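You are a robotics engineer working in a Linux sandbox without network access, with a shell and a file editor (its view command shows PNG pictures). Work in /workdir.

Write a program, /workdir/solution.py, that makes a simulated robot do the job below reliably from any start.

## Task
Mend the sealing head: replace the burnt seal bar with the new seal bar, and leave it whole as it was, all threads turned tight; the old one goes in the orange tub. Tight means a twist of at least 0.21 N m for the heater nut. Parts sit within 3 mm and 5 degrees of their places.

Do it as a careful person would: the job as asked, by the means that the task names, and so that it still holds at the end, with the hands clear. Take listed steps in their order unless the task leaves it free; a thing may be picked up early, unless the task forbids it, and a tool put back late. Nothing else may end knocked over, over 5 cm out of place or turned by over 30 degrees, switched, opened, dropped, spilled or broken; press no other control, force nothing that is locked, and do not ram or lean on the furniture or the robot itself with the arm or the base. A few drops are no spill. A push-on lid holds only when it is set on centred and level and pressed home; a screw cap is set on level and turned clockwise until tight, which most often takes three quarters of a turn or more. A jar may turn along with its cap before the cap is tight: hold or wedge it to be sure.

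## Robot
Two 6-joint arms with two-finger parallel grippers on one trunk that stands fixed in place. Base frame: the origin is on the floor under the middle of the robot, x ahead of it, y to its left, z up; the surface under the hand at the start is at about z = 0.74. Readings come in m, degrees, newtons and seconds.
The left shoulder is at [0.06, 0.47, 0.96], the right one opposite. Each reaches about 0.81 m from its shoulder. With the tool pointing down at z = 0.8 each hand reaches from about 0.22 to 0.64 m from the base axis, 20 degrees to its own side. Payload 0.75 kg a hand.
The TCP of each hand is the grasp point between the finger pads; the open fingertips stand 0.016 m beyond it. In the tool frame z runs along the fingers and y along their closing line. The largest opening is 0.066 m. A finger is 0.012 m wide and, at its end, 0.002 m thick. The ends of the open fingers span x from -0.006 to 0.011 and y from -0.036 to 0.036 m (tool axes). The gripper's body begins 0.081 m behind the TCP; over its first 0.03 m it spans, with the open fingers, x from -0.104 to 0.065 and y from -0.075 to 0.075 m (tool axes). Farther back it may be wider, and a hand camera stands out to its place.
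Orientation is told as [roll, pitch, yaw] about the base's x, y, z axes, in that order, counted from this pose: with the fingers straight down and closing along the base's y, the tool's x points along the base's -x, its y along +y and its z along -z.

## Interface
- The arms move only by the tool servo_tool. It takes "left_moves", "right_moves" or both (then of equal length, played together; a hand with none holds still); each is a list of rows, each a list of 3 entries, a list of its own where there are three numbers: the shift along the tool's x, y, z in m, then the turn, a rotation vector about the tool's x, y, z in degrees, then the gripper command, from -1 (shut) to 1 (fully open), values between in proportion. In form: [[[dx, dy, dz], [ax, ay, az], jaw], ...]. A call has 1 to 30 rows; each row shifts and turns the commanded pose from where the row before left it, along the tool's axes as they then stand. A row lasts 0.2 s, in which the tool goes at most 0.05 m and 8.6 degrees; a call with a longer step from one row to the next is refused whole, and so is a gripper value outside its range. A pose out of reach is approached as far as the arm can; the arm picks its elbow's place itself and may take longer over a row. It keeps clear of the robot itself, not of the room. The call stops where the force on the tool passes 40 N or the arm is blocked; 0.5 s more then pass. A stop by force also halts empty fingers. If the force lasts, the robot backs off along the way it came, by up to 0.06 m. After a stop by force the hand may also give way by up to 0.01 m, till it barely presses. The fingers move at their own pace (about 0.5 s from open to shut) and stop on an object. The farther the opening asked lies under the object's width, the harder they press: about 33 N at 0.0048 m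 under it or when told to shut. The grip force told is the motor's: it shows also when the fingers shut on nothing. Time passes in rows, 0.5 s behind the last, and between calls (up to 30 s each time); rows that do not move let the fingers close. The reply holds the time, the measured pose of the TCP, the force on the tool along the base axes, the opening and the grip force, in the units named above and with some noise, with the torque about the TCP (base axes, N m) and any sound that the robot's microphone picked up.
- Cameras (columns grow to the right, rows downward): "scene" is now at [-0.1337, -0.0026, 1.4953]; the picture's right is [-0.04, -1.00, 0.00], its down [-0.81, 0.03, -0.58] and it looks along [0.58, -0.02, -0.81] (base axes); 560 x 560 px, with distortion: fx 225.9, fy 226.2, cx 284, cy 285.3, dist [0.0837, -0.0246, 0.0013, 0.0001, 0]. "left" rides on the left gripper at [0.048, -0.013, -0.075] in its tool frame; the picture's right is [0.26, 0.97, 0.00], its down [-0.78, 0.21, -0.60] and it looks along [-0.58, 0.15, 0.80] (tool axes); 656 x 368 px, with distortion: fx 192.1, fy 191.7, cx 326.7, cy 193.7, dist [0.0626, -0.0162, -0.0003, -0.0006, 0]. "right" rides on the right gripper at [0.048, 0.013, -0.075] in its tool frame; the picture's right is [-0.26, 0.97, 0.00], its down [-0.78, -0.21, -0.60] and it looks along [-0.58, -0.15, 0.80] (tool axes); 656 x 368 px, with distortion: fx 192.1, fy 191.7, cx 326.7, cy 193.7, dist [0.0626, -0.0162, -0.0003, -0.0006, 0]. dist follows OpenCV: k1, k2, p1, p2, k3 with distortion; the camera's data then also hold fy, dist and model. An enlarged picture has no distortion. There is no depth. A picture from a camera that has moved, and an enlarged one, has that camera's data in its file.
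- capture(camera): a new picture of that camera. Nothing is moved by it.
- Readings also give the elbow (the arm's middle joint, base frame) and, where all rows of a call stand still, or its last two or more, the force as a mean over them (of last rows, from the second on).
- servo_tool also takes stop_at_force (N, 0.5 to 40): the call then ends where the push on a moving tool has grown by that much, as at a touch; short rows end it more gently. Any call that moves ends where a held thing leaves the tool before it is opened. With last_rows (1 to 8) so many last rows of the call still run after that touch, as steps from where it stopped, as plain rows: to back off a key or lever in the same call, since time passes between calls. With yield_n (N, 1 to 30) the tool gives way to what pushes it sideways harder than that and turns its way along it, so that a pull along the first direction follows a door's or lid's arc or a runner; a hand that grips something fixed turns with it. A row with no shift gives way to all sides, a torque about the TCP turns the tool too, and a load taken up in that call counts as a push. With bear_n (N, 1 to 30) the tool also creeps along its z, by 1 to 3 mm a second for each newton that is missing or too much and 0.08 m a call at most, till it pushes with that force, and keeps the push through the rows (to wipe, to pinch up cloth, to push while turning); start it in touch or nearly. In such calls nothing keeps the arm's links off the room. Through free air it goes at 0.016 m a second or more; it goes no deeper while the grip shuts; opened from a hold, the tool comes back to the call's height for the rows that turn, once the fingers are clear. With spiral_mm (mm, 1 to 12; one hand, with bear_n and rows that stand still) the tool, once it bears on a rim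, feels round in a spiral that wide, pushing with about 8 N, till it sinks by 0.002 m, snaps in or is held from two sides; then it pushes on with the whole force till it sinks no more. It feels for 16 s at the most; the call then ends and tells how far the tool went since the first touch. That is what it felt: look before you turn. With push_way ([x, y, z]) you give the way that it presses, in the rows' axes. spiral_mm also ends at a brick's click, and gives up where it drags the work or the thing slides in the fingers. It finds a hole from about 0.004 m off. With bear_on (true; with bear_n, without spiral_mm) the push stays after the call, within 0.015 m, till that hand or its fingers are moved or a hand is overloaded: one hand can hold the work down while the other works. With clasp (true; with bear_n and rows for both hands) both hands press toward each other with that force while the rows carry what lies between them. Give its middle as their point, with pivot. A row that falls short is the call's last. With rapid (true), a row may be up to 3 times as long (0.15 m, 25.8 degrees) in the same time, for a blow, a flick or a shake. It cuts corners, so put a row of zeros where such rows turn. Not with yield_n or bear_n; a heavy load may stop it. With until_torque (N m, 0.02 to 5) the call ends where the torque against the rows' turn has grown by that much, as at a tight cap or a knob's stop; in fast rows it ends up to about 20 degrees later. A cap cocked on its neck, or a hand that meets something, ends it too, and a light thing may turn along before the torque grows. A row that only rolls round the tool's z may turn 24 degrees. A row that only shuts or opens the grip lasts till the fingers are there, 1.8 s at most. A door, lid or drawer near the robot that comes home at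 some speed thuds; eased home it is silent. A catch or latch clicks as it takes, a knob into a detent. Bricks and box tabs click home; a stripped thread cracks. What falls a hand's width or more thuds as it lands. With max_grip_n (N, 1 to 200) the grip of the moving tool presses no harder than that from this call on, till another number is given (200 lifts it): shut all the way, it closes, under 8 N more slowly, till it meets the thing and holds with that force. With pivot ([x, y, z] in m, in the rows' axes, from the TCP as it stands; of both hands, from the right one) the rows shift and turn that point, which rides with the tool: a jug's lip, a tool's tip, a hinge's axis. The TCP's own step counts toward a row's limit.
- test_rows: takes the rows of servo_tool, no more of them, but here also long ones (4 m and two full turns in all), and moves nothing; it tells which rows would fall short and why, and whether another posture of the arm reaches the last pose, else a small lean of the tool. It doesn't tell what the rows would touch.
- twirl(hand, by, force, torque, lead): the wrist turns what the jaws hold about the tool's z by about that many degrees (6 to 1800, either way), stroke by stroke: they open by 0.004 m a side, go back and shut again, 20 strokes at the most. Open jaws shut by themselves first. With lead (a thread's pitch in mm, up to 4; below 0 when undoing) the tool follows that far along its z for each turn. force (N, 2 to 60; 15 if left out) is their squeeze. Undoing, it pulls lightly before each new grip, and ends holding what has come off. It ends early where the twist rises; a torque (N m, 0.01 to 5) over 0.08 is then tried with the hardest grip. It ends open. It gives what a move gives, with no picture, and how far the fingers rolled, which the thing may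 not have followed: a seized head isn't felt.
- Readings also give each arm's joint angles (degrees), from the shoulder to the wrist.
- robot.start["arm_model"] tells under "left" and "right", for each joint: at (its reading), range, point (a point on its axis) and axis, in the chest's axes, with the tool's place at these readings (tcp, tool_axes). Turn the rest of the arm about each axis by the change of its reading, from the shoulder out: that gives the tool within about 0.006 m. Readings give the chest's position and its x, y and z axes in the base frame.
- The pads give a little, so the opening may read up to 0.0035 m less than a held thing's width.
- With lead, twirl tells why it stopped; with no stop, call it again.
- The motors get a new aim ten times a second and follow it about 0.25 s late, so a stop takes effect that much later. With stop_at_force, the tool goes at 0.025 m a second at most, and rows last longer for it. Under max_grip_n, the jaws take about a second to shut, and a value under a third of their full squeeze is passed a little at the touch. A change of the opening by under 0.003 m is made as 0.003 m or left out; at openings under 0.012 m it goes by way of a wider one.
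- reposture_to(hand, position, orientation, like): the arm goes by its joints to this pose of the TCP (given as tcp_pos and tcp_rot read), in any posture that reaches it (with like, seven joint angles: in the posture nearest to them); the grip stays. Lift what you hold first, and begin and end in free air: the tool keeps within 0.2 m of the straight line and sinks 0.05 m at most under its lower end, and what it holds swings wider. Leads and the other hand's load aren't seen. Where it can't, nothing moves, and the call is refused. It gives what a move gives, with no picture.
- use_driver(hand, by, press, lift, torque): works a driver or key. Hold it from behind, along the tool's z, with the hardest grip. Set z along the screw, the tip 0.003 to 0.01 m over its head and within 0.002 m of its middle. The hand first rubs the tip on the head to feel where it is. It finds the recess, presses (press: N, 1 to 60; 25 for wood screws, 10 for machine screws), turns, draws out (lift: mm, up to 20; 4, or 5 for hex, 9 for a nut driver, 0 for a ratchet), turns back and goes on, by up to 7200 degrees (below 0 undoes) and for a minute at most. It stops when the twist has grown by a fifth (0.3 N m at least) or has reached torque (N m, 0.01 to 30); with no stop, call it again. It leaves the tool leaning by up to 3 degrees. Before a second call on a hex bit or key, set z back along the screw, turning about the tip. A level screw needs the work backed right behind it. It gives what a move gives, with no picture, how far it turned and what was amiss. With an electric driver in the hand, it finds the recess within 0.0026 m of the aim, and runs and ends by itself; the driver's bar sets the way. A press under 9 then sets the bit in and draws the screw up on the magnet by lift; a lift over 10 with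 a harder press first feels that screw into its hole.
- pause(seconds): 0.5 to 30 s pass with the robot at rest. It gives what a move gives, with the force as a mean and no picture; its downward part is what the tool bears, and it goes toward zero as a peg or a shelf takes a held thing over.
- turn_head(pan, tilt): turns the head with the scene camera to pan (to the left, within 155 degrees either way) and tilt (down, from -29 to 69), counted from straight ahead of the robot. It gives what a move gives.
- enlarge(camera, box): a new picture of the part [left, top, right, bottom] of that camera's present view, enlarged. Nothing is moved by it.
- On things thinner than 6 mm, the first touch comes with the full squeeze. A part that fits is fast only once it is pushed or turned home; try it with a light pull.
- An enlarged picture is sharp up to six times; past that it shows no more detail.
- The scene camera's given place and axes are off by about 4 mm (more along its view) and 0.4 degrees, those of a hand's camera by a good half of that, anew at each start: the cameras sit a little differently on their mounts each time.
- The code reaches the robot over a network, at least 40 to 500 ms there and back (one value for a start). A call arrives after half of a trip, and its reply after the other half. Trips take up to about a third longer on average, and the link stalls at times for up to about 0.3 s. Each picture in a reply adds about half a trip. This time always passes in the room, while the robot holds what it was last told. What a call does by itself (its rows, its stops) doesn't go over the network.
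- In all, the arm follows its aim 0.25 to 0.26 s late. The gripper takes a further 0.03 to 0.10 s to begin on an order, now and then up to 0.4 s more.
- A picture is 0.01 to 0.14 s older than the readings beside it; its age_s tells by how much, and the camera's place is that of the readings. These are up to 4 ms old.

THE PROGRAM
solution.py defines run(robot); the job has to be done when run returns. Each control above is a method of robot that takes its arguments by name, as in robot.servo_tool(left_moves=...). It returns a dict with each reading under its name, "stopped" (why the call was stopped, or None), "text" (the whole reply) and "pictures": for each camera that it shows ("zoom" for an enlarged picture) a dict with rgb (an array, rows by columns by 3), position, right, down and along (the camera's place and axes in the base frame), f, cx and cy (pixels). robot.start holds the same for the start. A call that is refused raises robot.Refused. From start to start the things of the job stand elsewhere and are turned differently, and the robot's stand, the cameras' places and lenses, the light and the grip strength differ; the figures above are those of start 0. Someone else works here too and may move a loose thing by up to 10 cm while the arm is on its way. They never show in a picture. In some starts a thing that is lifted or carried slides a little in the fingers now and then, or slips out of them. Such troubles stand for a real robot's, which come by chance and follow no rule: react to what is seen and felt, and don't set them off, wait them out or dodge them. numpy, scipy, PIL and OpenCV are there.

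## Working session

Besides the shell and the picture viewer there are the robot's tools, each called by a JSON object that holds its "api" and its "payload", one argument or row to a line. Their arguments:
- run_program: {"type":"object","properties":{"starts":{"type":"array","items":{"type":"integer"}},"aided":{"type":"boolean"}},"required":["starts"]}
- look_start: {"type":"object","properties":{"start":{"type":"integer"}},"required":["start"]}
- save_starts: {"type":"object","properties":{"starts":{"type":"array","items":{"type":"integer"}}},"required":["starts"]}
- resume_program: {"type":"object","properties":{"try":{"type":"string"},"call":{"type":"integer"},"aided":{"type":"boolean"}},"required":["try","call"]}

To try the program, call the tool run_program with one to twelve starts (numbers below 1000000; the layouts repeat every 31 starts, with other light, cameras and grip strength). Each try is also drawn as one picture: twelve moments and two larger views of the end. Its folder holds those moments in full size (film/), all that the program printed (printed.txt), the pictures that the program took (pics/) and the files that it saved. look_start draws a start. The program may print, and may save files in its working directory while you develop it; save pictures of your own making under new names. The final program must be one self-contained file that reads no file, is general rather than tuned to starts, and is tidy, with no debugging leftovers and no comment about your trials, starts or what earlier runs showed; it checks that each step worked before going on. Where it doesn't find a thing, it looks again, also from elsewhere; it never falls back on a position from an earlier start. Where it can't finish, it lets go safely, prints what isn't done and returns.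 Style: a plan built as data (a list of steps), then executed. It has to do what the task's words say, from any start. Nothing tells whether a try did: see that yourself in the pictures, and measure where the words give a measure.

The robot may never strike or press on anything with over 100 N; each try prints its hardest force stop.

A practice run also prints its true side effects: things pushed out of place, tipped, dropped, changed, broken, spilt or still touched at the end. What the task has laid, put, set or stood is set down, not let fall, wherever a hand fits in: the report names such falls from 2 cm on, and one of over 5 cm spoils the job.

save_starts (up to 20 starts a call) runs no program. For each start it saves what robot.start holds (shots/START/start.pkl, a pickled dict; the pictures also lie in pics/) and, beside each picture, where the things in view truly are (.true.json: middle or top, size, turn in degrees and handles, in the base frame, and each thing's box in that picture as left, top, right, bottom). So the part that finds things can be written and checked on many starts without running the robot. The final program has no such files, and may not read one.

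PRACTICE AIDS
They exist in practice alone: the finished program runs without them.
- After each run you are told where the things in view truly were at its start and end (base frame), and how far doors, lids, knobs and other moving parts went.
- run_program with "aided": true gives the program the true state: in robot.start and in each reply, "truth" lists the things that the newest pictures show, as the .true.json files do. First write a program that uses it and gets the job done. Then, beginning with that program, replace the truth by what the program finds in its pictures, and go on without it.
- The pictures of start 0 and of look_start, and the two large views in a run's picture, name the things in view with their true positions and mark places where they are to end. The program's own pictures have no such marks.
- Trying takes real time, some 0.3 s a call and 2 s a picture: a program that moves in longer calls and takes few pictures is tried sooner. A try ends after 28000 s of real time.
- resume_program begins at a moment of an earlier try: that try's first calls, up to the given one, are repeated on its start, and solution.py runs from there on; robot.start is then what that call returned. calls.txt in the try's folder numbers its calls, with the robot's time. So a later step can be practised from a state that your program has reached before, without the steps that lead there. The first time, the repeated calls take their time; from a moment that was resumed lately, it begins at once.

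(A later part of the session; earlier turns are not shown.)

```bash
cd /workdir; sed -n 1,520p solution.py
```

```text
"""Mend the sealing head: swap the burnt seal bar for the new one and put the head together again.

The head is drawn to a place that both arms reach, taken apart, rebuilt and pushed back. Things are
found by colour from above, then measured by fitting their outlines in enlarged hand-camera
pictures; the same fits correct the arms' readings. The job is the list PLAN at the end.
Units are metres and radians unless a name or a comment says otherwise.
"""
from contextlib import suppress
from dataclasses import dataclass, field
from itertools import product

import cv2
import numpy as np
from scipy.ndimage import maximum_filter1d, zoom
from scipy.optimize import least_squares
from scipy.spatial import ConvexHull
from scipy.spatial.transform import Rotation

TABLE = 0.74
DEG = np.pi / 180
DOWN = np.diag([-1.0, 1.0, -1.0])


class Trouble(Exception):
    """A step did not work; it may be tried again, though this has used up so many of its tries."""

    def __init__(self, words, tries=0):
        super().__init__(words)
        self.tries = tries


class Setback(Exception):
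    """The head has been put together wrongly, and has to come apart again."""


# ---------------------------------------------------------------- poses

def turn(vector):
    return Rotation.from_rotvec(vector).as_matrix()


def rotvec(R):
    return Rotation.from_matrix(R[:3, :3]).as_rotvec()


def pose(p=(0, 0, 0), R=np.eye(3)):
    T = np.eye(4)
    T[:3, :3], T[:3, 3] = R, p
    return T


def level(x, y, z, yaw=0.0):
    return pose((x, y, z), turn([0, 0, yaw]))


def inv(T):
    return pose(-T[:3, :3].T @ T[:3, 3], T[:3, :3].T)


def apply(T, points):
    return np.asarray(points, float) @ T[:3, :3].T + T[:3, 3]


def raised(T, dz):
    return pose((0, 0, dz)) @ T


def backed(T, distance):
    """A tool's pose drawn back along its fingers."""
    return T @ pose((0, 0, -distance))


def at_height(T, z):
    return raised(T, z - T[2, 3])


def yaw_of(T):
    return np.arctan2(T[1, 0], T[0, 0])


def roll_of(T):
    return np.arctan2(T[2, 1], T[2, 2])


def tilt_of(T):
    return np.arccos(np.clip(T[2, 2], -1, 1))


def wrap(angle):
    return (angle + np.pi) % (2 * np.pi) - np.pi


def gap(A, B):
    """The shift and the turn, in base axes, that take B to A."""
    return np.r_[A[:3, 3] - B[:3, 3], rotvec(A[:3, :3] @ B[:3, :3].T)]


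def norm(v):
    return np.linalg.norm(v, axis=-1)


# ---------------------------------------------------------------- arms

STILL = ((0, 0, 0), (0, 0, 0))
FINEST = 0.0004          # the size of a pixel on a thing; finer pictures only add knurls and grain


class Chain:
    """Kinematics of one arm, from the model that the robot gives."""
    JOINTS = [0, 1, 3, 4, 5, 6]

    def __init__(self, model, chest):
        axes = np.array(model["axis"])[self.JOINTS]
        mirror = -np.sign(axes[0, 2])
        self.signs = np.array([mirror, 1, 1, mirror, 1, mirror])
        self.axes = axes * (self.signs / norm(axes))[:, None]
        self.zero = self.angles(model["at"])
        self.points = np.array(model["point"])[self.JOINTS] + chest
        self.tool = pose(np.array(model["tcp"]) + chest, turn(rotvec(np.array(model["tool_axes"]).T)))
        self.shoulder = self.points[1]

    def angles(self, readings):
        """Joint angles, counted the same way round on both arms."""
        return np.array(readings)[self.JOINTS] * self.signs * DEG

    def forward(self, q):
        """The tool's pose and the Jacobian."""
        T, lines = np.eye(4), []
        for point, axis, R in zip(self.points, self.axes, turn(self.axes * (q - self.zero)[:, None])):
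            lines.append((apply(T, point), T[:3, :3] @ axis))
            T = T @ pose(point - R @ point, R)
        T = T @ self.tool
        points, axes = np.array(lines).transpose(1, 0, 2)
        return T, np.c_[np.cross(axes, T[:3, 3] - points), axes].T

    def fk(self, q):
        return self.forward(q)[0]

    def ik(self, T, q):
        q = np.array(q, float)
        for _ in range(40):
            F, J = self.forward(q)
            error = gap(T, F)
            if np.abs(error).max() < 1e-6:
                break
            step = np.linalg.solve(J.T @ J + 1e-6 * np.eye(6), J.T @ error)
            q += step * min(1, 0.5 / np.abs(step).max())
        return q

    def posture(self, T):
        """Elbow-up joint angles for a pose that points roughly down."""
        dx, dy = T[:2, 3] - self.shoulder[:2]
        bearing = -np.arctan2(dy, dx)
        q = np.array([bearing, 0.3, 1.3, 0, 1.4, 0])
        q[5] = wrap(yaw_of(T) - yaw_of(self.fk(q)))
        q = self.ik(T, q)
        q[5] = wrap(q[5])
        return q

    def span(self, T):
        """How far the wrist is from the shoulder at this pose."""
        return norm(T[:3, 3] - 0.2 * T[:3, 2] - self.shoulder)

    def within_reach(self, T):
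        """The pose itself, or leaning outward just so far that the arm need not be stretched straight."""
        axis = np.cross(T[:3, 3] - self.shoulder, [0, 0, 1])
        for lean in np.arange(0, 20, 0.5) * DEG:
            leaning = pose(T[:3, 3], turn(lean * axis / norm(axis)) @ T[:3, :3])
            if self.span(leaning) < 0.596:
                return leaning
        raise Trouble("the place is out of reach")

    def course(self, q0, T, pace):
        """Joint angles, row by row, that take the tool from q0 along a straight line to T."""
        start, T = self.fk(q0), self.within_reach(T)
        q1 = self.posture(T)
        if abs(wrap(q1[5] - q0[5])) < 0.1:
            q1[5] = q0[5] + wrap(q1[5] - q0[5])
        n = int(max(norm(gap(T, start)[:3]) / pace, norm(gap(T, start)[3:]) / (8 * DEG),
                    abs(q1[5] - q0[5] - q1[0] + q0[0]) / (8 * DEG))) + 2
        return np.array([self.ik(pose(p, self.fk(q)[:3, :3]), q)
                         for p, q in zip(np.linspace(start[:3, 3], T[:3, 3], n), np.linspace(q0, q1, n))])


class Arm:
    """One arm. Its poses are true ones: the readings corrected by joint offsets found by sight.

    Friction leaves each joint behind its command by a lag that depends on the way it last moved.
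    The lags are learnt from every move and added to the next commands.
    """
    LAG_PER_REACH = np.array([[0, -1.8, 0, 0, 0, 0], [0, -4.5, 0, 0, 0, 0]]) * DEG
    STIFFNESS = np.array([200, 200, 200, 100, 100, 100])       # N m per radian

    def __init__(self, job, side):
        self.job, self.side = job, side
        start = job.reading
        self.chain = Chain(start["arm_model"][side], np.array(start["chest position"]))
        self.command, self.anchored = self.read(), False
        self.opening = 0.066
        self.offsets = np.zeros(6)
        self.lags = np.array([[0.15, -0.2, 0, 0.2, 0.3, 0.2], [-0.15, -2.8, -0.9, -0.2, -0.25, -0.25]]) * DEG
        self.lens = View(start["pictures"][side])
        self.mount = inv(self.read()) @ self.lens.pose
        self.mount_shift = np.eye(4)
        self.sighted = False
        self.load, self.held, self.gauge = None, None, 0.0

    def get(self, name):
        return np.array(self.job.reading[f"{self.side}_{name}"])

    def read(self):
        return pose(self.get("tcp_pos"), Rotation.from_euler("xyz", self.get("tcp_rot") * DEG).as_matrix() @ DOWN)

    def joints(self):
        return self.chain.ik(self.read(), self.chain.angles(self.get("joint angles")))

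    def pose(self):
        return self.chain.fk(self.joints() + self.offsets)

    def width(self):
        return float(self.get("grip_width"))

    def carried(self):
        """The pose of the part in the hand."""
        return self.pose() @ self.held

    def distance(self, T):
        return norm(T[:2, 3] - self.chain.shoulder[:2])

    def lag_table(self, q):
        return self.lags + self.LAG_PER_REACH * (self.distance(self.chain.fk(q)) - 0.55)

    def lag(self):
        q = self.joints()
        return self.chain.ik(self.command, q) - q

    def neutral(self):
        """The command in the middle of the friction band, at which the arm neither pushes nor creeps."""
        q = self.joints()
        return self.chain.fk(q + self.lag_table(q).mean(0))

    def anchor(self):
        """At the start and after a stop the command is only roughly known; naming a pose makes it exact."""
        T = self.neutral()
        angles = Rotation.from_matrix(T[:3, :3] @ DOWN).as_euler("xyz", degrees=True)
        with suppress(self.job.robot.Refused):
            reply = self.job.call("reposture_to", hand=self.side, position=T[:3, 3].tolist(),
                                  orientation=angles.tolist(), like=self.get("joint angles").tolist())
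            self.command, self.anchored = T, not reply["stopped"]

    def deflection(self, q, force):
        """How far the commands have to lead the joints for the tool to push with this force."""
        return self.chain.forward(q)[1][:3].T @ force / self.STIFFNESS

    def play(self, rows, **options):
        """Play rows of (shift, turn); tell whether they ran to their end."""
        jaw = float(np.clip(self.opening / 0.033 - 1, -1, 1))
        for i in range(0, len(rows), 30):
            moves = [[list(map(float, shift)), [float(a / DEG) for a in by], jaw] for shift, by in rows[i:i + 30]]
            reply = self.job.call("servo_tool", **{self.side + "_moves": moves}, **options)
            if reply["stopped"] or "out of reach" in reply["text"]:
                self.command, self.anchored = self.read(), False
                return False
        for shift, by in rows:
            self.command = self.command @ pose(shift, turn(by))
        return True

    def follow(self, poses, **options):
        """Command these poses, in the frame of the readings, one after the other."""
        rows, A = [], self.command
        for B in poses:
            step = inv(A) @ B
            shift, by = step[:3, 3], rotvec(step)
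            n = int(max(norm(shift) / 0.048, norm(by) / (8.4 * DEG))) + 1
            rows += [(turn(by * i / n).T @ shift / n, by / n) for i in range(n)]
            A = B
        return self.play(rows, **options)

    def move(self, *targets, pace=0.03, free=True, force=(0, 0, 0)):
        """Go to true poses along straight lines, `pace` metres a row; only a free move must get there."""
        if not self.anchored and self.pose()[2, 3] > TABLE + 0.11:
            self.anchor()
        chain, q, way, poses = self.chain, self.joints(), np.zeros(6), []
        lag = self.lag_table(q).mean(0) if np.any(force) else self.lag()
        for T in targets:
            q0, course = q, chain.course(q + self.offsets, T, pace) - self.offsets
            for k, step in enumerate(np.diff(course, axis=0)):
                moving = np.abs(step) > 0.1 * DEG / (len(course) - 1)
                way = np.where(moving, np.sign(step), way)
                before, lag = lag, np.where(moving, np.where(step > 0, *self.lag_table(q + step)), lag)
                if k == 0 and np.abs(lag - before).max() > 0.5 * DEG:
                    poses.append(chain.fk(q + before + 0.85 * (lag - before) + self.deflection(q, force)))
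                q = q + step
                poses.append(chain.fk(q + lag + self.deflection(q, force)))
        done = self.follow(poses)
        if free:
            if not done or norm(gap(self.pose(), T)[:3]) > 0.03:
                raise Trouble(f"the {self.side} arm was stopped on its way")
            self.learn(q0, way)

    def learn(self, q0, way):
        q, lag = self.joints(), self.lag()
        table = self.lag_table(q)
        for j in np.flatnonzero((q - q0) * way * self.anchored > 0.2 * DEG):
            k = int(way[j] < 0)
            surprise = np.clip(lag[j] - table[k, j], -1.5 * DEG, 1.5 * DEG)
            self.lags[[k, 1 - k], j] += np.array([0.45, 0.25]) * surprise

    def settle(self, T, across=0.0006, along=0.002, tries=6):
        """Creep up to a true pose; the stiffly running waist and shoulder rest where they can."""
        chain = self.chain
        weights = 1 / np.array([3e-4, 3e-4, 6e-4, 0.5 * DEG, 0.5 * DEG, 0.3 * DEG])
        for _ in range(tries):
            q = self.joints()
            F, J = chain.forward(q + self.offsets)
            error = gap(T, F)
            if norm(error[:2]) < across and abs(error[2]) < along and abs(error[5]) < 0.4 * DEG \
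                    and norm(error[3:5]) < DEG:
                return True
            if abs(error[2]) < along / 2:
                error[2] = 0
            free = np.abs(np.linalg.solve(J, error)) > np.array([0.12, 0.45, 0, 0, 0, 0]) * DEG
            step = np.zeros(6)
            step[free] = np.linalg.lstsq(weights[:, None] * J[:, free], weights * error, rcond=None)[0]
            way = np.sign(step) * (np.abs(step) > 0.06 * DEG)
            lag, (forth, back) = self.lag(), 0.8 * self.lag_table(q)
            lag = np.where(way > 0, np.maximum(lag, forth), np.where(way < 0, np.minimum(lag, back), lag))
            if not self.follow([chain.fk(q + step * np.abs(way) + lag)]):
                break
            self.learn(q, way)
        return False

    def relax(self):
        self.follow([self.neutral()])

    def wiggle(self, down=5, aside=12):
        """Press down while a sideways push goes round twice and fades; both in newtons."""
        q, share = self.joints(), np.linspace(0, 1, 17)
        lag = self.lag_table(q).mean(0)
        lag[1] = self.lag_table(q)[0, 1]
        pushes = aside * np.minimum(1, 2 - 2 * share) * np.exp(4j * np.pi * share)
        forces = [(push.real, push.imag, -down) for push in pushes] + [(0, 0, 0)]
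        self.follow([self.chain.fk(q + lag + self.deflection(q, force)) for force in forces])

    def feel_in(self):
        """Bear lightly on a rim and feel round in a spiral till the held part sinks."""
        self.play([STILL] * 2, bear_n=4, spiral_mm=5)
        self.command, self.anchored = self.read(), False

    def grip(self, opening):
        self.opening = opening
        self.play([STILL])

    def roll(self, to, opening, sink=0.0, pace=24 * DEG, **options):
        """Set the fingers, then turn the wrist alone; its angle grows anticlockwise as seen from above."""
        angle = to - self.joints()[5] - self.lag()[5]
        n = int(abs(angle) / pace + 0.01) + 1
        rows = [STILL] * (opening != self.opening) + [((0, 0, sink / n), (0, 0, -angle / n))] * n
        self.opening = opening
        return self.play(rows, **options)

    def view(self, points, margin):
        """An enlarged picture of where these points should be, placed by the true pose; the fingers hide some."""
        tool = self.pose()
        self.lens.pose = tool @ self.mount_shift @ self.mount
        view = self.job.enlarge(self.side, self.lens, points, margin)
        view.pose = tool @ self.mount_shift @ inv(self.read()) @ view.pose
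        view.shrink(min(1, apply(inv(view.pose), points)[:, 2].mean() / view.f[0] / FINEST))
        view.screens = placed(map(Solid, fingers(self.width())), inv(view.pose) @ tool)
        return view


# ---------------------------------------------------------------- outlines in pictures

SMALL_TWISTS = np.array([0, -4, 4]) * DEG


class View:
    """A picture with its camera."""

    def __init__(self, picture):
        self.rgb = np.asarray(picture["rgb"])
        self.size = np.array(self.rgb.shape[1::-1])
        axes = np.array([picture["right"], picture["down"], picture["along"]]).T
        self.pose = pose(picture["position"], turn(rotvec(axes)))
        self.f = np.array([picture["f"], picture.get("fy") or picture["f"]])
        self.centre = np.array([picture["cx"], picture["cy"]])
        self.dist = picture.get("dist")
        self.channels = {}
        self.screens = []         # solids, in the camera's frame, that stand in the way

    def shrink(self, factor):
        size = np.round(self.size * factor).astype(int)
        self.rgb = cv2.resize(self.rgb, tuple(map(int, size)), interpolation=cv2.INTER_AREA)
        self.f, self.centre = self.f * size / self.size, (self.centre + 0.5) * size / self.size - 0.5
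        self.size = size

    def pixels(self, points):
        """Where points given in the camera's frame show."""
        n = points[..., :2] / np.maximum(points[..., 2:], 1e-3)
        if self.dist is not None:
            r = np.minimum((n * n).sum(-1, keepdims=True), 4.5)
            n = n * (1 + r * (self.dist[0] + r * self.dist[1]))
        return n * self.f + self.centre

    def channel(self, name):
        """A measure of colour that drops where a thing of that colour ends; "any" has three that change."""
        if name not in self.channels:
            r, g, b = cv2.split(cv2.GaussianBlur(self.rgb.astype(np.float32) / 255, (0, 0), 0.8))
            total = r + g + b + 0.2
            self.channels[name] = np.dstack({
                "red": lambda: [3 * (r - g) / total],
                "not red": lambda: [3 * (g - r) / total],
                "yellow": lambda: [4 * (np.minimum(r, g) - b) / total],
                "warm": lambda: [2 * (r - b) / total],
                "not green": lambda: [6 * ((r + b) / 2 - g) / total],
                "dark": lambda: [-0.7 * np.log(total)],
                "any": lambda: [0.7 * np.log(total), 2 * (r - g) / total, 2 * (b - g) / total],
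            }[name]())
        return self.channels[name]


def sample(image, uv):
    uv = uv.astype(np.float32)
    return np.atleast_3d(cv2.remap(image, uv[..., 0], uv[..., 1], cv2.INTER_LINEAR, borderMode=cv2.BORDER_REPLICATE))


def size_of(change):
    return change[..., 0] if change.shape[-1] == 1 else norm(change)


class Solid:
    """A convex piece of a thing. Its outline is sought in a colour channel, if it names one."""

    def __init__(self, points, channel=None, weight=1.0, opaque=True, keep=None, loose=False):
        self.points, self.channel, self.weight = np.asarray(points, float), channel, weight
        self.keep, self.loose = keep, loose
        self.planes = np.unique(ConvexHull(self.points).equations.round(7), axis=0) if opaque else None

    def depth(self, points):
        """How deep inside it the deepest of these points lies."""
        return -(points @ self.planes[:, :3].T + self.planes[:, 3]).max(1).min()

    def hides(self, eye, points):
        normals, distances = self.planes[:, :3], self.planes[:, 3] - 0.0007
        slope = (points - eye) @ normals.T
        with np.errstate(divide="ignore", invalid="ignore"):
            t = -(normals @ eye + distances) / slope
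        enter, leave = np.where(slope < 0, t, -np.inf).max(1), np.where(slope > 0, t, np.inf).min(1)
        return (enter < leave) & (enter < 1 - 0.003 / norm(points - eye)) & (leave > 0)


def placed(solids, T, seen=False):
    """The solids at another pose; unless `seen`, they only hide things."""
    return [Solid(apply(T, s.points), s.channel if seen else None, s.weight, s.planes is not None, loose=s.loose)
            for s in solids if seen or s.planes is not None]


def corners_of(solids):
    return np.vstack([solid.points for solid in solids])


def outline(view, M, solids, spacing):
    """For each solid: the visible points of its outline, their pixels, outward normals and worths.

    Points on long sides are worth less, so that corners and screws get their say.
    """
    eye, found = inv(M)[:3, 3], []
    for solid in solids:
        X = apply(M, solid.points)
        if solid.channel is None or X[:, 2].min() < 0.005:
            continue
        flat = X[:, :2] / X[:, 2:] * view.f
        a = cv2.convexHull(flat.astype(np.float32), returnPoints=False).ravel()
        b = np.roll(a, -1)
        lengths = norm(flat[b] - flat[a])
        run = np.r_[0, np.cumsum(lengths)]
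        count = int(np.clip(run[-1] / spacing, 8, 400))
        along = (np.arange(count) + 0.5) / count * run[-1]
        k = np.searchsorted(run, along) - 1
        share = ((along - run[k]) / lengths[k])[:, None]
        points = solid.points[a[k]] * (1 - share) + solid.points[b[k]] * share
        normals = (flat[b[k]] - flat[a[k]])[:, ::-1] * [1, -1] / lengths[k, None]
        uv = view.pixels(apply(M, points))
        visible = ((uv > 4) & (uv < view.size - 5)).all(1)
        if solid.keep:
            visible &= solid.keep(points)
        for other in solids:
            if other is not solid and other.planes is not None and visible.any():
                visible[visible] = ~other.hides(eye, points[visible])
        for screen in view.screens:
            visible &= ~screen.hides(np.zeros(3), apply(M, points))
        if visible.any():
            side = np.round(np.arctan2(*normals[visible].T) / (45 * DEG)).astype(int) % 8
            worth = solid.weight * np.minimum(1, np.sqrt(25 / spacing / np.bincount(side)[side]))
            found.append((solid, points[visible], uv[visible], normals[visible], worth))
    return found


def edges(image, uv, normals, reach):
    """The offset and the strength of the best drop along each normal."""
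    step, half = (0.5, 3) if reach < 8 else (1.0, 2)
    s = np.arange(-reach - 3, reach + 3.01, step)
    line, tangents = uv[:, None] + s[:, None] * normals[:, None], normals[:, None, ::-1] * [-1, 1]
    profile = sum(sample(image, line + side * tangents) for side in (-1.5, 0, 1.5)) / 3
    drop, s = size_of(profile[:, :-2 * half] - profile[:, 2 * half:]), s[half:-half]
    i = np.clip((drop * np.exp(-0.5 * (s / reach) ** 2)).argmax(1), 1, len(s) - 2)
    a, b, c = (drop[np.arange(len(drop)), i + k] for k in (-1, 0, 1))
    peak = np.clip(0.5 * (a - c) / np.minimum(a - 2 * b + c, -1e-6), -1, 1)
    return s[i] + peak * step, np.where((b >= a) & (b >= c), b, 0)


def fit(view, T, solids, slack, reaches=(12, 6, 3, 3), start=None):
    """The pose near T at which the solids' outlines lie on edges, and the share that does.

    `slack` is how far the pose may be off, along and about the thing's own axes. Three more numbers
    tell how far the loose solids may be shifted and turned on the others.
    """
    M, prior, x = inv(view.pose) @ T, np.diag(1 / np.square(slack)), np.zeros(len(slack))
    if start is not None:
```

{"api": "run_program", "payload": {
  "starts": [153,154,155,156,157,158,159,160,161,162],
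  "aided": false
}}

```text
start 153: the program ran to its end; ended at 2127 s after 964 calls; force stops 0; side effects: none; picture: runs/063_start153/film.png
truly, at the start (base frame, m): head carrier middle [0.462, 0.077, 0.778], turned -156.0 degrees; new seal bar middle [0.612, 0.183, 0.756], turned 37.0 degrees; heater block middle [0.462, 0.077, 0.795], turned -156.0 degrees; heater nut middle [0.511, 0.099, 0.809], turned -156.0 degrees; heater nut middle [0.412, 0.055, 0.809], turned -156.0 degrees; burnt seal bar middle [0.462, 0.077, 0.772], turned -156.0 degrees; orange tub top [0.528, -0.284, 0.743], turned -91.0 degrees; orange tub middle [0.528, -0.284, 0.757], turned -91.0 degrees; repair kit board middle [0.546, 0.346, 0.744], turned -99.0 degrees
truly, at the end (base frame, m): head carrier middle [0.463, 0.073, 0.778], turned -157.0 degrees; new seal bar middle [0.463, 0.073, 0.772], turned -157.0 degrees; heater block middle [0.463, 0.073, 0.795], turned -156.0 degrees; heater nut middle [0.512, 0.094, 0.809], turned 66.0 degrees; heater nut middle [0.413, 0.051, 0.809], turned -172.0 degrees; burnt seal bar middle [0.525, -0.291, 0.754], turned -92.0 degrees; orange tub top [0.528, -0.284, 0.743], turned -91.0 degrees; repair kit board middle [0.546, 0.346, 0.744], turned -99.0 degrees; orange tub middle [0.528, -0.284, 0.757], turned -91.0 degrees
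measure the hand cameras
clear the workplace
draw the head between the arms
undo the left nut
take off the left nut
undo the right nut
take off the right nut
lift off the heater block
put the burnt bar in the tub
  trouble: the right arm was stopped on its way
lay in the new bar
set the heater block back
see that the block lies flat
set the right nut on its stud
run the right nut down
set the left nut on its stud
run the left nut down
level the heater block
tighten the right nut
tighten the left nut
try both nuts once more
see that the block still lies flat
push the head back to its place
The sealing head is mended.

start 154: the program ran to its end; ended at 1191 s after 734 calls; force stops 0; side effects: none; picture: runs/063_start154/film.png
truly, at the start (base frame, m): head carrier middle [0.403, -0.107, 0.778], turned -115.0 degrees; new seal bar middle [0.432, 0.086, 0.75], turned -101.0 degrees; heater block middle [0.403, -0.107, 0.795], turned -115.0 degrees; heater nut middle [0.426, -0.058, 0.809], turned -115.0 degrees; heater nut middle [0.381, -0.156, 0.809], turned -115.0 degrees; burnt seal bar middle [0.403, -0.107, 0.772], turned -115.0 degrees; orange tub top [0.377, -0.304, 0.743], turned -90.0 degrees; orange tub middle [0.377, -0.304, 0.757], turned -90.0 degrees; repair kit board middle [0.356, 0.295, 0.744], turned -92.0 degrees; leaflet middle [0.671, -0.036, 0.873], turned -73.0 degrees
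truly, at the end (base frame, m): head carrier middle [0.4, -0.102, 0.778], turned -115.0 degrees; new seal bar middle [0.4, -0.102, 0.772], turned -115.0 degrees; heater block middle [0.401, -0.102, 0.795], turned -115.0 degrees; heater nut middle [0.423, -0.053, 0.809], turned -119.0 degrees; heater nut middle [0.378, -0.151, 0.809], turned 114.0 degrees; burnt seal bar middle [0.376, -0.305, 0.754], turned -90.0 degrees; orange tub top [0.377, -0.304, 0.743], turned -90.0 degrees; repair kit board middle [0.356, 0.295, 0.744], turned -92.0 degrees; orange tub middle [0.377, -0.304, 0.757], turned -90.0 degrees; air filter middle [0.66, 0.36, 0.747], turned 96.0 degrees
measure the hand cameras
clear the workplace
draw the head between the arms
undo the left nut
take off the left nut
undo the right nut
take off the right nut
lift off the heater block
put the burnt bar in the tub
lay in the new bar
set the heater block back
see that the block lies flat
set the right nut on its stud
run the right nut down
set the left nut on its stud
run the left nut down
level the heater block
tighten the right nut
tighten the left nut
try both nuts once more
see that the block still lies flat
push the head back to its place
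The sealing head is mended.

start 155: the program ran to its end; ended at 3369 s after 925 calls; force stops 0; side effects: none; picture: runs/063_start155/film.png
truly, at the start (base frame, m): head carrier middle [0.444, 0.085, 0.778], turned -135.0 degrees; new seal bar middle [0.374, 0.333, 0.758], turned -7.0 degrees; heater block middle [0.444, 0.085, 0.795], turned -135.0 degrees; heater nut middle [0.482, 0.123, 0.809], turned -135.0 degrees; heater nut middle [0.405, 0.047, 0.809], turned -135.0 degrees; burnt seal bar middle [0.444, 0.085, 0.772], turned -135.0 degrees; orange tub top [0.469, -0.193, 0.743], turned -61.0 degrees; orange tub middle [0.469, -0.193, 0.757], turned -61.0 degrees; repair kit board middle [0.397, 0.381, 0.744], turned -83.0 degrees; leaflet middle [0.72, 0.081, 0.873], turned -84.0 degrees
truly, at the end (base frame, m): head carrier middle [0.346, 0.008, 0.778], turned -132.0 degrees; new seal bar middle [0.346, 0.009, 0.772], turned -132.0 degrees; heater block middle [0.346, 0.009, 0.795], turned -132.0 degrees; heater nut middle [0.419, 0.192, 0.749], turned 9.0 degrees; heater nut middle [0.115, -0.115, 0.061], turned -9.0 degrees; burnt seal bar middle [0.47, -0.19, 0.754], turned -61.0 degrees; orange tub top [0.469, -0.193, 0.743], turned -61.0 degrees; repair kit board middle [0.397, 0.381, 0.744], turned -83.0 degrees; orange tub middle [0.469, -0.193, 0.757], turned -61.0 degrees
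measure the hand cameras
clear the workplace
draw the head between the arms
undo the left nut
take off the left nut
undo the right nut
take off the right nut
lift off the heater block
put the burnt bar in the tub
lay in the new bar
set the heater block back
see that the block lies flat
set the right nut on its stud
  trouble: the right arm was stopped on its way
  trouble: the right nut is not to be seen
  trouble: the right arm was stopped on its way
  trouble: the right nut is not to be seen
  trouble: the right arm was stopped on its way
Not done: set the right nut on its stud; run the right nut down; set the left nut on its stud; run the left nut down; level the heater block; tighten the right nut; tighten the left nut; try both nuts once more; see that the block still lies flat; push the head back to its place

start 156: the program ran to its end; ended at 1300 s after 820 calls; force stops 1, the hardest at 40 N; side effects: none; picture: runs/063_start156/film.png
truly, at the start (base frame, m): head carrier middle [0.401, 0.031, 0.778], turned -50.0 degrees; new seal bar middle [0.34, 0.331, 0.754], turned 146.0 degrees; heater block middle [0.401, 0.031, 0.795], turned -50.0 degrees; heater nut middle [0.367, 0.072, 0.809], turned -50.0 degrees; heater nut middle [0.435, -0.011, 0.809], turned -50.0 degrees; burnt seal bar middle [0.401, 0.031, 0.772], turned -50.0 degrees; orange tub top [0.463, -0.211, 0.743], turned -94.0 degrees; orange tub middle [0.463, -0.211, 0.757], turned -94.0 degrees; repair kit board middle [0.493, 0.396, 0.744], turned -86.0 degrees; leaflet middle [0.766, 0.042, 0.873], turned -94.0 degrees
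truly, at the end (base frame, m): head carrier middle [0.401, 0.026, 0.778], turned -50.0 degrees; new seal bar middle [0.401, 0.026, 0.772], turned 130.0 degrees; heater block middle [0.401, 0.027, 0.795], turned -51.0 degrees; heater nut middle [0.366, 0.068, 0.809], turned 38.0 degrees; heater nut middle [0.435, -0.015, 0.809], turned -105.0 degrees; burnt seal bar middle [0.465, -0.209, 0.754], turned -93.0 degrees; orange tub top [0.463, -0.211, 0.743], turned -94.0 degrees; repair kit board middle [0.493, 0.396, 0.744], turned -86.0 degrees; orange tub middle [0.463, -0.211, 0.757], turned -94.0 degrees
measure the hand cameras
clear the workplace
draw the head between the arms
undo the left nut
take off the left nut
undo the right nut
take off the right nut
lift off the heater block
put the burnt bar in the tub
lay in the new bar
  trouble: the new bar does not show in the hand
set the heater block back
  trouble: the right arm was stopped on its way
  trouble: the fingers have met something
see that the block lies flat
set the right nut on its stud
  trouble: the right nut is not where it was
  trouble: the right nut does not show in the hand
run the right nut down
set the left nut on its stud
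run the left nut down
level the heater block
tighten the right nut
tighten the left nut
try both nuts once more
see that the block still lies flat
push the head back to its place
The sealing head is mended.

start 157: the program ran to its end; ended at 1210 s after 784 calls; force stops 0; side effects: none; picture: runs/063_start157/film.png
truly, at the start (base frame, m): head carrier middle [0.503, 0.131, 0.778], turned -20.0 degrees; new seal bar middle [0.428, 0.382, 0.758], turned 81.0 degrees; heater block middle [0.503, 0.131, 0.795], turned -20.0 degrees; heater nut middle [0.452, 0.149, 0.809], turned -20.0 degrees; heater nut middle [0.554, 0.112, 0.809], turned -20.0 degrees; burnt seal bar middle [0.503, 0.131, 0.772], turned -20.0 degrees; orange tub top [0.45, -0.194, 0.743], turned -102.0 degrees; repair kit board middle [0.458, 0.424, 0.744], turned -100.0 degrees; orange tub middle [0.45, -0.194, 0.757], turned -102.0 degrees; air filter middle [0.76, 0.51, 0.747], turned 96.0 degrees
truly, at the end (base frame, m): head carrier middle [0.505, 0.133, 0.778], turned -20.0 degrees; new seal bar middle [0.506, 0.133, 0.772], turned 160.0 degrees; heater block middle [0.505, 0.134, 0.795], turned -20.0 degrees; heater nut middle [0.455, 0.151, 0.809], turned 46.0 degrees; heater nut middle [0.556, 0.115, 0.809], turned -165.0 degrees; burnt seal bar middle [0.453, -0.189, 0.754], turned 78.0 degrees; orange tub top [0.45, -0.194, 0.743], turned -102.0 degrees; repair kit board middle [0.458, 0.424, 0.744], turned -100.0 degrees; orange tub middle [0.45, -0.194, 0.757], turned -102.0 degrees
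measure the hand cameras
clear the workplace
draw the head between the arms
undo the left nut
take off the left nut
undo the right nut
take off the right nut
lift off the heater block
put the burnt bar in the tub
lay in the new bar
set the heater block back
see that the block lies flat
set the right nut on its stud
  trouble: the right nut is not where it was
run the right nut down
set the left nut on its stud
run the left nut down
level the heater block
tighten the right nut
tighten the left nut
try both nuts once more
see that the block still lies flat
push the head back to its place
The sealing head is mended.

start 158: the program ran to its end; ended at 1419 s after 786 calls; force stops 0; side effects: none; picture: runs/063_start158/film.png
truly, at the start (base frame, m): head carrier middle [0.378, 0.089, 0.778], turned -38.0 degrees; new seal bar middle [0.396, 0.293, 0.758], turned -113.0 degrees; heater block middle [0.378, 0.089, 0.795], turned -38.0 degrees; heater nut middle [0.336, 0.122, 0.809], turned -38.0 degrees; heater nut middle [0.421, 0.056, 0.809], turned -38.0 degrees; burnt seal bar middle [0.378, 0.089, 0.772], turned -38.0 degrees; orange tub top [0.386, -0.213, 0.743], turned -94.0 degrees; orange tub middle [0.386, -0.213, 0.757], turned -94.0 degrees; leaflet middle [0.7, 0.057, 0.873], turned -78.0 degrees; repair kit board middle [0.373, 0.391, 0.744], turned -95.0 degrees
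truly, at the end (base frame, m): head carrier middle [0.375, 0.083, 0.778], turned -39.0 degrees; new seal bar middle [0.375, 0.084, 0.772], turned -39.0 degrees; heater block middle [0.375, 0.084, 0.795], turned -39.0 degrees; heater nut middle [0.333, 0.118, 0.809], turned -63.0 degrees; heater nut middle [0.417, 0.049, 0.809], turned -37.0 degrees; burnt seal bar middle [0.385, -0.21, 0.754], turned -94.0 degrees; orange tub top [0.386, -0.213, 0.743], turned -94.0 degrees; repair kit board middle [0.373, 0.391, 0.744], turned -95.0 degrees; orange tub middle [0.386, -0.213, 0.757], turned -94.0 degrees; air filter middle [0.66, 0.46, 0.747], turned 96.0 degrees
measure the hand cameras
clear the workplace
draw the head between the arms
undo the left nut
take off the left nut
undo the right nut
take off the right nut
lift off the heater block
put the burnt bar in the tub
lay in the new bar
set the heater block back
see that the block lies flat
set the right nut on its stud
run the right nut down
set the left nut on its stud
  trouble: the left nut is not where it was
  trouble: the left nut sits askew
run the left nut down
level the heater block
tighten the right nut
tighten the left nut
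try both nuts once more
see that the block still lies flat
push the head back to its place
The sealing head is mended.

start 159: the program ran to its end; ended at 1151 s after 727 calls; force stops 0; side effects: none; picture: runs/063_start159/film.png
truly, at the start (base frame, m): head carrier middle [0.375, 0.039, 0.778], turned -114.0 degrees; new seal bar middle [0.289, 0.31, 0.758], turned 39.0 degrees; heater block middle [0.375, 0.039, 0.795], turned -114.0 degrees; heater nut middle [0.396, 0.088, 0.809], turned -114.0 degrees; heater nut middle [0.353, -0.011, 0.809], turned -114.0 degrees; burnt seal bar middle [0.375, 0.039, 0.772], turned -114.0 degrees; orange tub top [0.395, -0.239, 0.743], turned -87.0 degrees; orange tub middle [0.395, -0.239, 0.757], turned -87.0 degrees; leaflet middle [0.68, 0.047, 0.873], turned -95.0 degrees; repair kit board middle [0.411, 0.384, 0.744], turned -87.0 degrees
truly, at the end (base frame, m): head carrier middle [0.367, 0.034, 0.778], turned -115.0 degrees; new seal bar middle [0.367, 0.034, 0.772], turned -115.0 degrees; heater block middle [0.367, 0.035, 0.795], turned -114.0 degrees; heater nut middle [0.39, 0.083, 0.809], turned 173.0 degrees; heater nut middle [0.345, -0.015, 0.809], turned -66.0 degrees; burnt seal bar middle [0.396, -0.237, 0.754], turned -86.0 degrees; orange tub top [0.395, -0.239, 0.743], turned -87.0 degrees; repair kit board middle [0.411, 0.384, 0.744], turned -87.0 degrees; orange tub middle [0.395, -0.239, 0.757], turned -87.0 degrees
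measure the hand cameras
clear the workplace
draw the head between the arms
undo the left nut
take off the left nut
undo the right nut
take off the right nut
lift off the heater block
put the burnt bar in the tub
lay in the new bar
set the heater block back
see that the block lies flat
set the right nut on its stud
run the right nut down
set the left nut on its stud
run the left nut down
level the heater block
tighten the right nut
tighten the left nut
try both nuts once more
see that the block still lies flat
push the head back to its place
The sealing head is mended.

start 160: the program ran to its end; ended at 1156 s after 756 calls; force stops 0; side effects: none; picture: runs/063_start160/film.png
truly, at the start (base frame, m): head carrier middle [0.333, -0.092, 0.778], turned -105.0 degrees; new seal bar middle [0.455, 0.197, 0.758], turned -35.0 degrees; heater block middle [0.333, -0.092, 0.795], turned -105.0 degrees; heater nut middle [0.347, -0.04, 0.809], turned -105.0 degrees; heater nut middle [0.319, -0.144, 0.809], turned -105.0 degrees; burnt seal bar middle [0.333, -0.092, 0.772], turned -105.0 degrees; orange tub top [0.341, -0.306, 0.743], turned -101.0 degrees; orange tub middle [0.341, -0.306, 0.757], turned -101.0 degrees; repair kit board middle [0.371, 0.329, 0.744], turned -86.0 degrees; leaflet middle [0.686, 0.056, 0.873], turned -90.0 degrees
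truly, at the end (base frame, m): head carrier middle [0.329, -0.091, 0.778], turned -104.0 degrees; new seal bar middle [0.33, -0.091, 0.772], turned -104.0 degrees; heater block middle [0.33, -0.092, 0.795], turned -104.0 degrees; heater nut middle [0.342, -0.038, 0.809], turned -133.0 degrees; heater nut middle [0.316, -0.143, 0.809], turned -78.0 degrees; burnt seal bar middle [0.343, -0.304, 0.754], turned -101.0 degrees; orange tub top [0.341, -0.305, 0.743], turned -101.0 degrees; orange tub middle [0.341, -0.305, 0.757], turned -101.0 degrees; repair kit board middle [0.371, 0.329, 0.744], turned -86.0 degrees; air filter middle [0.66, 0.41, 0.747], turned 96.0 degrees
measure the hand cameras
clear the workplace
draw the head between the arms
undo the left nut
take off the left nut
undo the right nut
take off the right nut
lift off the heater block
put the burnt bar in the tub
lay in the new bar
set the heater block back
see that the block lies flat
set the right nut on its stud
run the right nut down
set the left nut on its stud
run the left nut down
level the heater block
tighten the right nut
tighten the left nut
try both nuts once more
see that the block still lies flat
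push the head back to its place
The sealing head is mended.

start 161: the program ran to its end; ended at 1120 s after 746 calls; force stops 0; side effects: none; picture: runs/063_start161/film.png
truly, at the start (base frame, m): head carrier middle [0.446, -0.087, 0.778], turned -100.0 degrees; new seal bar middle [0.31, 0.138, 0.756], turned -101.0 degrees; heater block middle [0.446, -0.087, 0.795], turned -100.0 degrees; heater nut middle [0.456, -0.034, 0.809], turned -100.0 degrees; heater nut middle [0.437, -0.14, 0.809], turned -100.0 degrees; burnt seal bar middle [0.446, -0.087, 0.772], turned -100.0 degrees; orange tub top [0.41, -0.324, 0.743], turned -66.0 degrees; repair kit board middle [0.396, 0.29, 0.744], turned -90.0 degrees; orange tub middle [0.41, -0.324, 0.757], turned -66.0 degrees; leaflet middle [0.722, 0.001, 0.873], turned -98.0 degrees
truly, at the end (base frame, m): head carrier middle [0.444, -0.084, 0.778], turned -99.0 degrees; new seal bar middle [0.445, -0.084, 0.772], turned -99.0 degrees; heater block middle [0.444, -0.083, 0.795], turned -99.0 degrees; heater nut middle [0.453, -0.03, 0.809], turned -140.0 degrees; heater nut middle [0.435, -0.137, 0.809], turned -101.0 degrees; burnt seal bar middle [0.418, -0.325, 0.754], turned 114.0 degrees; orange tub top [0.41, -0.324, 0.743], turned -66.0 degrees; orange tub middle [0.41, -0.324, 0.757], turned -66.0 degrees; repair kit board middle [0.396, 0.29, 0.744], turned -90.0 degrees
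measure the hand cameras
clear the workplace
draw the head between the arms
undo the left nut
take off the left nut
undo the right nut
take off the right nut
lift off the heater block
put the burnt bar in the tub
lay in the new bar
set the heater block back
see that the block lies flat
set the right nut on its stud
run the right nut down
set the left nut on its stud
run the left nut down
level the heater block
tighten the right nut
tighten the left nut
try both nuts once more
see that the block still lies flat
push the head back to its place
The sealing head is mended.

start 162: the program ran to its end; ended at 1196 s after 772 calls; force stops 0; side effects: none; picture: runs/063_start162/film.png
truly, at the start (base frame, m): head carrier middle [0.389, -0.019, 0.778], turned -82.0 degrees; new seal bar middle [0.473, 0.206, 0.758], turned 62.0 degrees; heater block middle [0.389, -0.019, 0.795], turned -82.0 degrees; heater nut middle [0.381, 0.035, 0.809], turned -82.0 degrees; heater nut middle [0.396, -0.072, 0.809], turned -82.0 degrees; burnt seal bar middle [0.389, -0.019, 0.772], turned -82.0 degrees; orange tub top [0.447, -0.343, 0.743], turned -96.0 degrees; repair kit board middle [0.487, 0.299, 0.744], turned -86.0 degrees; orange tub middle [0.447, -0.343, 0.757], turned -96.0 degrees
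truly, at the end (base frame, m): head carrier middle [0.389, -0.017, 0.778], turned -83.0 degrees; new seal bar middle [0.388, -0.016, 0.772], turned -83.0 degrees; heater block middle [0.388, -0.017, 0.795], turned -83.0 degrees; heater nut middle [0.382, 0.037, 0.809], turned -133.0 degrees; heater nut middle [0.396, -0.071, 0.809], turned -107.0 degrees; burnt seal bar middle [0.451, -0.341, 0.754], turned -96.0 degrees; orange tub top [0.447, -0.343, 0.743], turned -96.0 degrees; orange tub middle [0.447, -0.343, 0.757], turned -96.0 degrees; repair kit board middle [0.488, 0.299, 0.744], turned -86.0 degrees
measure the hand cameras
clear the workplace
draw the head between the arms
undo the left nut
take off the left nut
undo the right nut
take off the right nut
lift off the heater block
put the burnt bar in the tub
lay in the new bar
  trouble: the new bar is not between the fingers
set the heater block back
see that the block lies flat
set the right nut on its stud
run the right nut down
set the left nut on its stud
run the left nut down
level the heater block
tighten the right nut
tighten the left nut
try both nuts once more
see that the block still lies flat
push the head back to its place
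The sealing head is mended.
```

View /workdir/runs/063_start155/film.png

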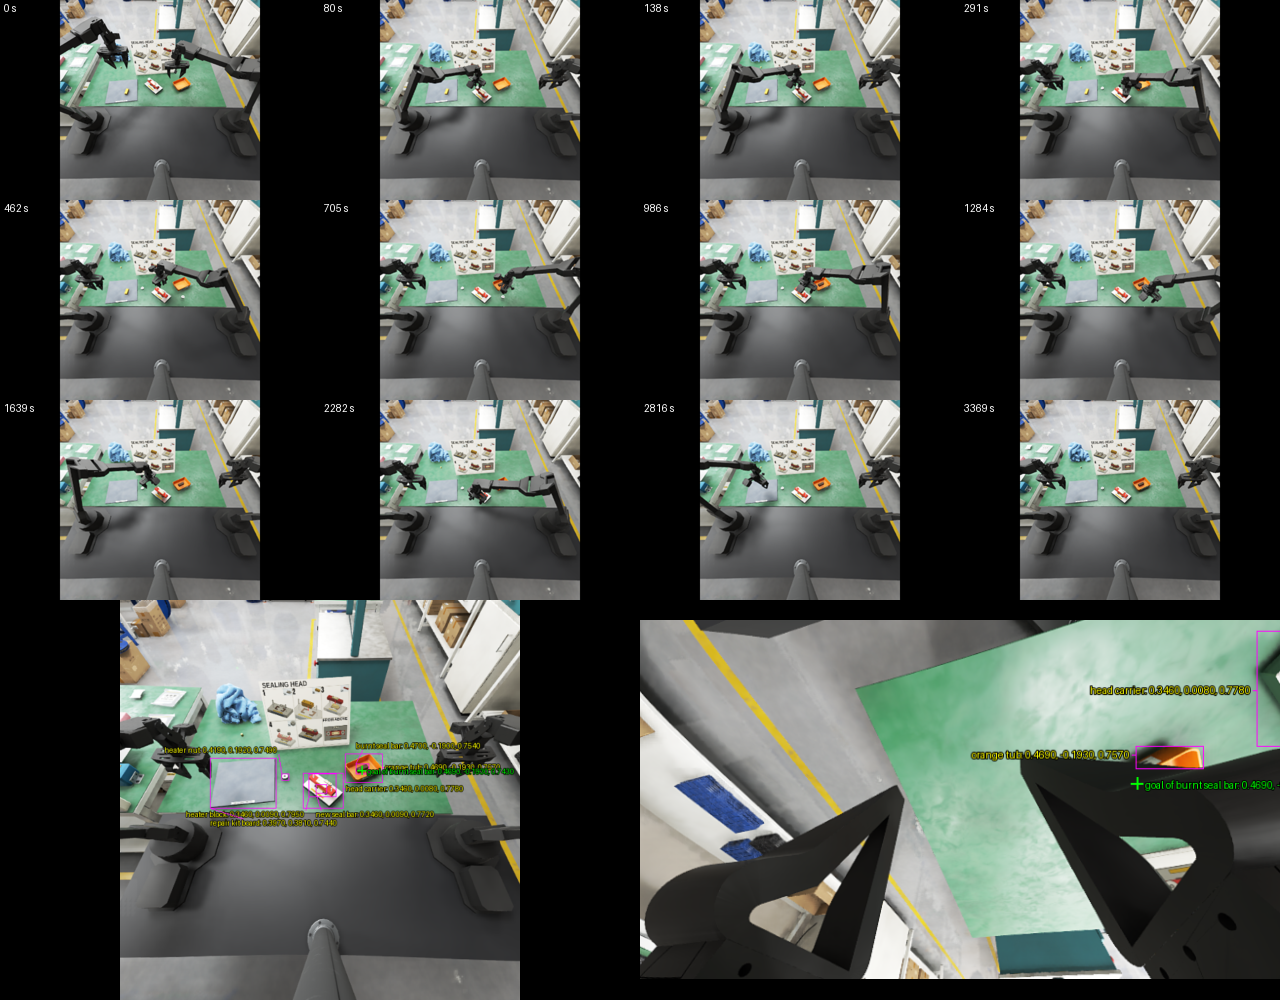

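```bash
cd /workdir/runs/063_start155; ls; wc -l calls.txt; ls pics | wc -l; sed -n 330,480p calls.txt | cut -c1-150
```

```text
calls.txt
film
film.png
pics
printed.txt
solution.py
925 calls.txt
712
330 634.9 s enlarge
331 636.4 s servo_tool
332 637.8 s servo_tool
333 638.9 s servo_tool
334 640.6 s servo_tool
335 642.7 s servo_tool
336 643.1 s enlarge
337 651.8 s servo_tool
338 655.3 s servo_tool
339 655.7 s enlarge
340 661.1 s servo_tool
341 661.4 s enlarge
342 664.4 s servo_tool
343 664.8 s enlarge
344 666.1 s servo_tool
345 667.8 s servo_tool
346 668.1 s enlarge
347 670.9 s servo_tool
348 671.3 s enlarge
349 673.6 s servo_tool
350 675.5 s servo_tool
351 675.8 s enlarge
352 676.8 s enlarge
353 678.6 s servo_tool
354 682.0 s servo_tool
355 683.2 s servo_tool
356 687.5 s servo_tool
357 687.8 s enlarge
358 688.7 s enlarge
359 692.1 s servo_tool
360 692.5 s enlarge
361 693.0 s enlarge
362 693.5 s enlarge
363 704.9 s servo_tool
364 705.2 s enlarge
365 707.1 s servo_tool
366 707.4 s enlarge
367 708.9 s servo_tool
368 710.0 s servo_tool
369 711.4 s servo_tool
370 713.2 s servo_tool
371 715.3 s servo_tool
372 715.7 s enlarge
373 722.8 s servo_tool
374 723.9 s servo_tool
375 725.1 s servo_tool
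376 726.2 s reposture_to
377 729.0 s servo_tool
378 729.4 s enlarge
379 729.8 s enlarge
380 730.4 s enlarge
381 739.8 s servo_tool
382 744.5 s servo_tool
383 744.8 s enlarge
384 747.2 s servo_tool
385 747.5 s enlarge
386 754.7 s servo_tool
387 757.8 s servo_tool
388 758.1 s enlarge
389 785.3 s servo_tool
390 792.3 s servo_tool
391 794.2 s servo_tool
392 794.5 s enlarge
393 797.0 s servo_tool
394 797.3 s enlarge
395 804.4 s servo_tool
396 807.4 s servo_tool
397 807.8 s enlarge
398 838.0 s servo_tool
399 841.5 s servo_tool
400 841.9 s enlarge
401 845.5 s servo_tool
402 845.9 s enlarge
403 849.5 s servo_tool
404 849.9 s enlarge
405 878.1 s servo_tool
406 883.4 s servo_tool
407 883.8 s enlarge
408 884.8 s enlarge
409 888.5 s servo_tool
410 888.9 s enlarge
411 890.5 s enlarge
412 894.1 s servo_tool
413 894.5 s enlarge
414 895.6 s enlarge
415 926.8 s servo_tool
416 932.5 s servo_tool
417 932.8 s enlarge
418 934.0 s enlarge
419 937.8 s servo_tool
420 938.1 s enlarge
421 939.3 s enlarge
422 943.0 s servo_tool
423 943.3 s enlarge
424 944.5 s enlarge
425 979.6 s servo_tool
426 981.1 s servo_tool
427 985.8 s servo_tool
428 986.2 s enlarge
429 987.4 s enlarge
430 991.0 s servo_tool
431 991.4 s enlarge
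432 992.4 s enlarge
433 996.1 s servo_tool
434 996.5 s enlarge
435 997.8 s enlarge
436 1028.9 s servo_tool
437 1034.5 s servo_tool
438 1034.8 s enlarge
439 1035.9 s enlarge
440 1039.5 s servo_tool
441 1039.9 s enlarge
442 1041.0 s enlarge
443 1044.7 s servo_tool
444 1045.0 s enlarge
445 1046.3 s enlarge
446 1079.5 s servo_tool
447 1080.6 s servo_tool
448 1085.3 s servo_tool
449 1085.7 s enlarge
450 1087.9 s servo_tool
451 1088.3 s enlarge
452 1090.6 s servo_tool
453 1090.9 s enlarge
454 1123.2 s servo_tool
455 1124.3 s servo_tool
456 1125.4 s servo_tool
457 1131.9 s servo_tool
458 1132.5 s enlarge
459 1134.9 s servo_tool
460 1135.3 s enlarge
461 1137.7 s servo_tool
462 1138.0 s enlarge
463 1165.0 s servo_tool
464 1169.3 s servo_tool
465 1170.4 s servo_tool
466 1175.1 s servo_tool
467 1175.5 s enlarge
468 1177.7 s servo_tool
469 1178.0 s enlarge
470 1180.2 s servo_tool
471 1180.6 s enlarge
472 1205.2 s servo_tool
473 1208.8 s servo_tool
474 1209.2 s enlarge
475 1211.6 s servo_tool
476 1211.9 s enlarge
477 1214.2 s servo_tool
478 1214.6 s enlarge
479 1242.2 s servo_tool
480 1249.2 s servo_tool
```

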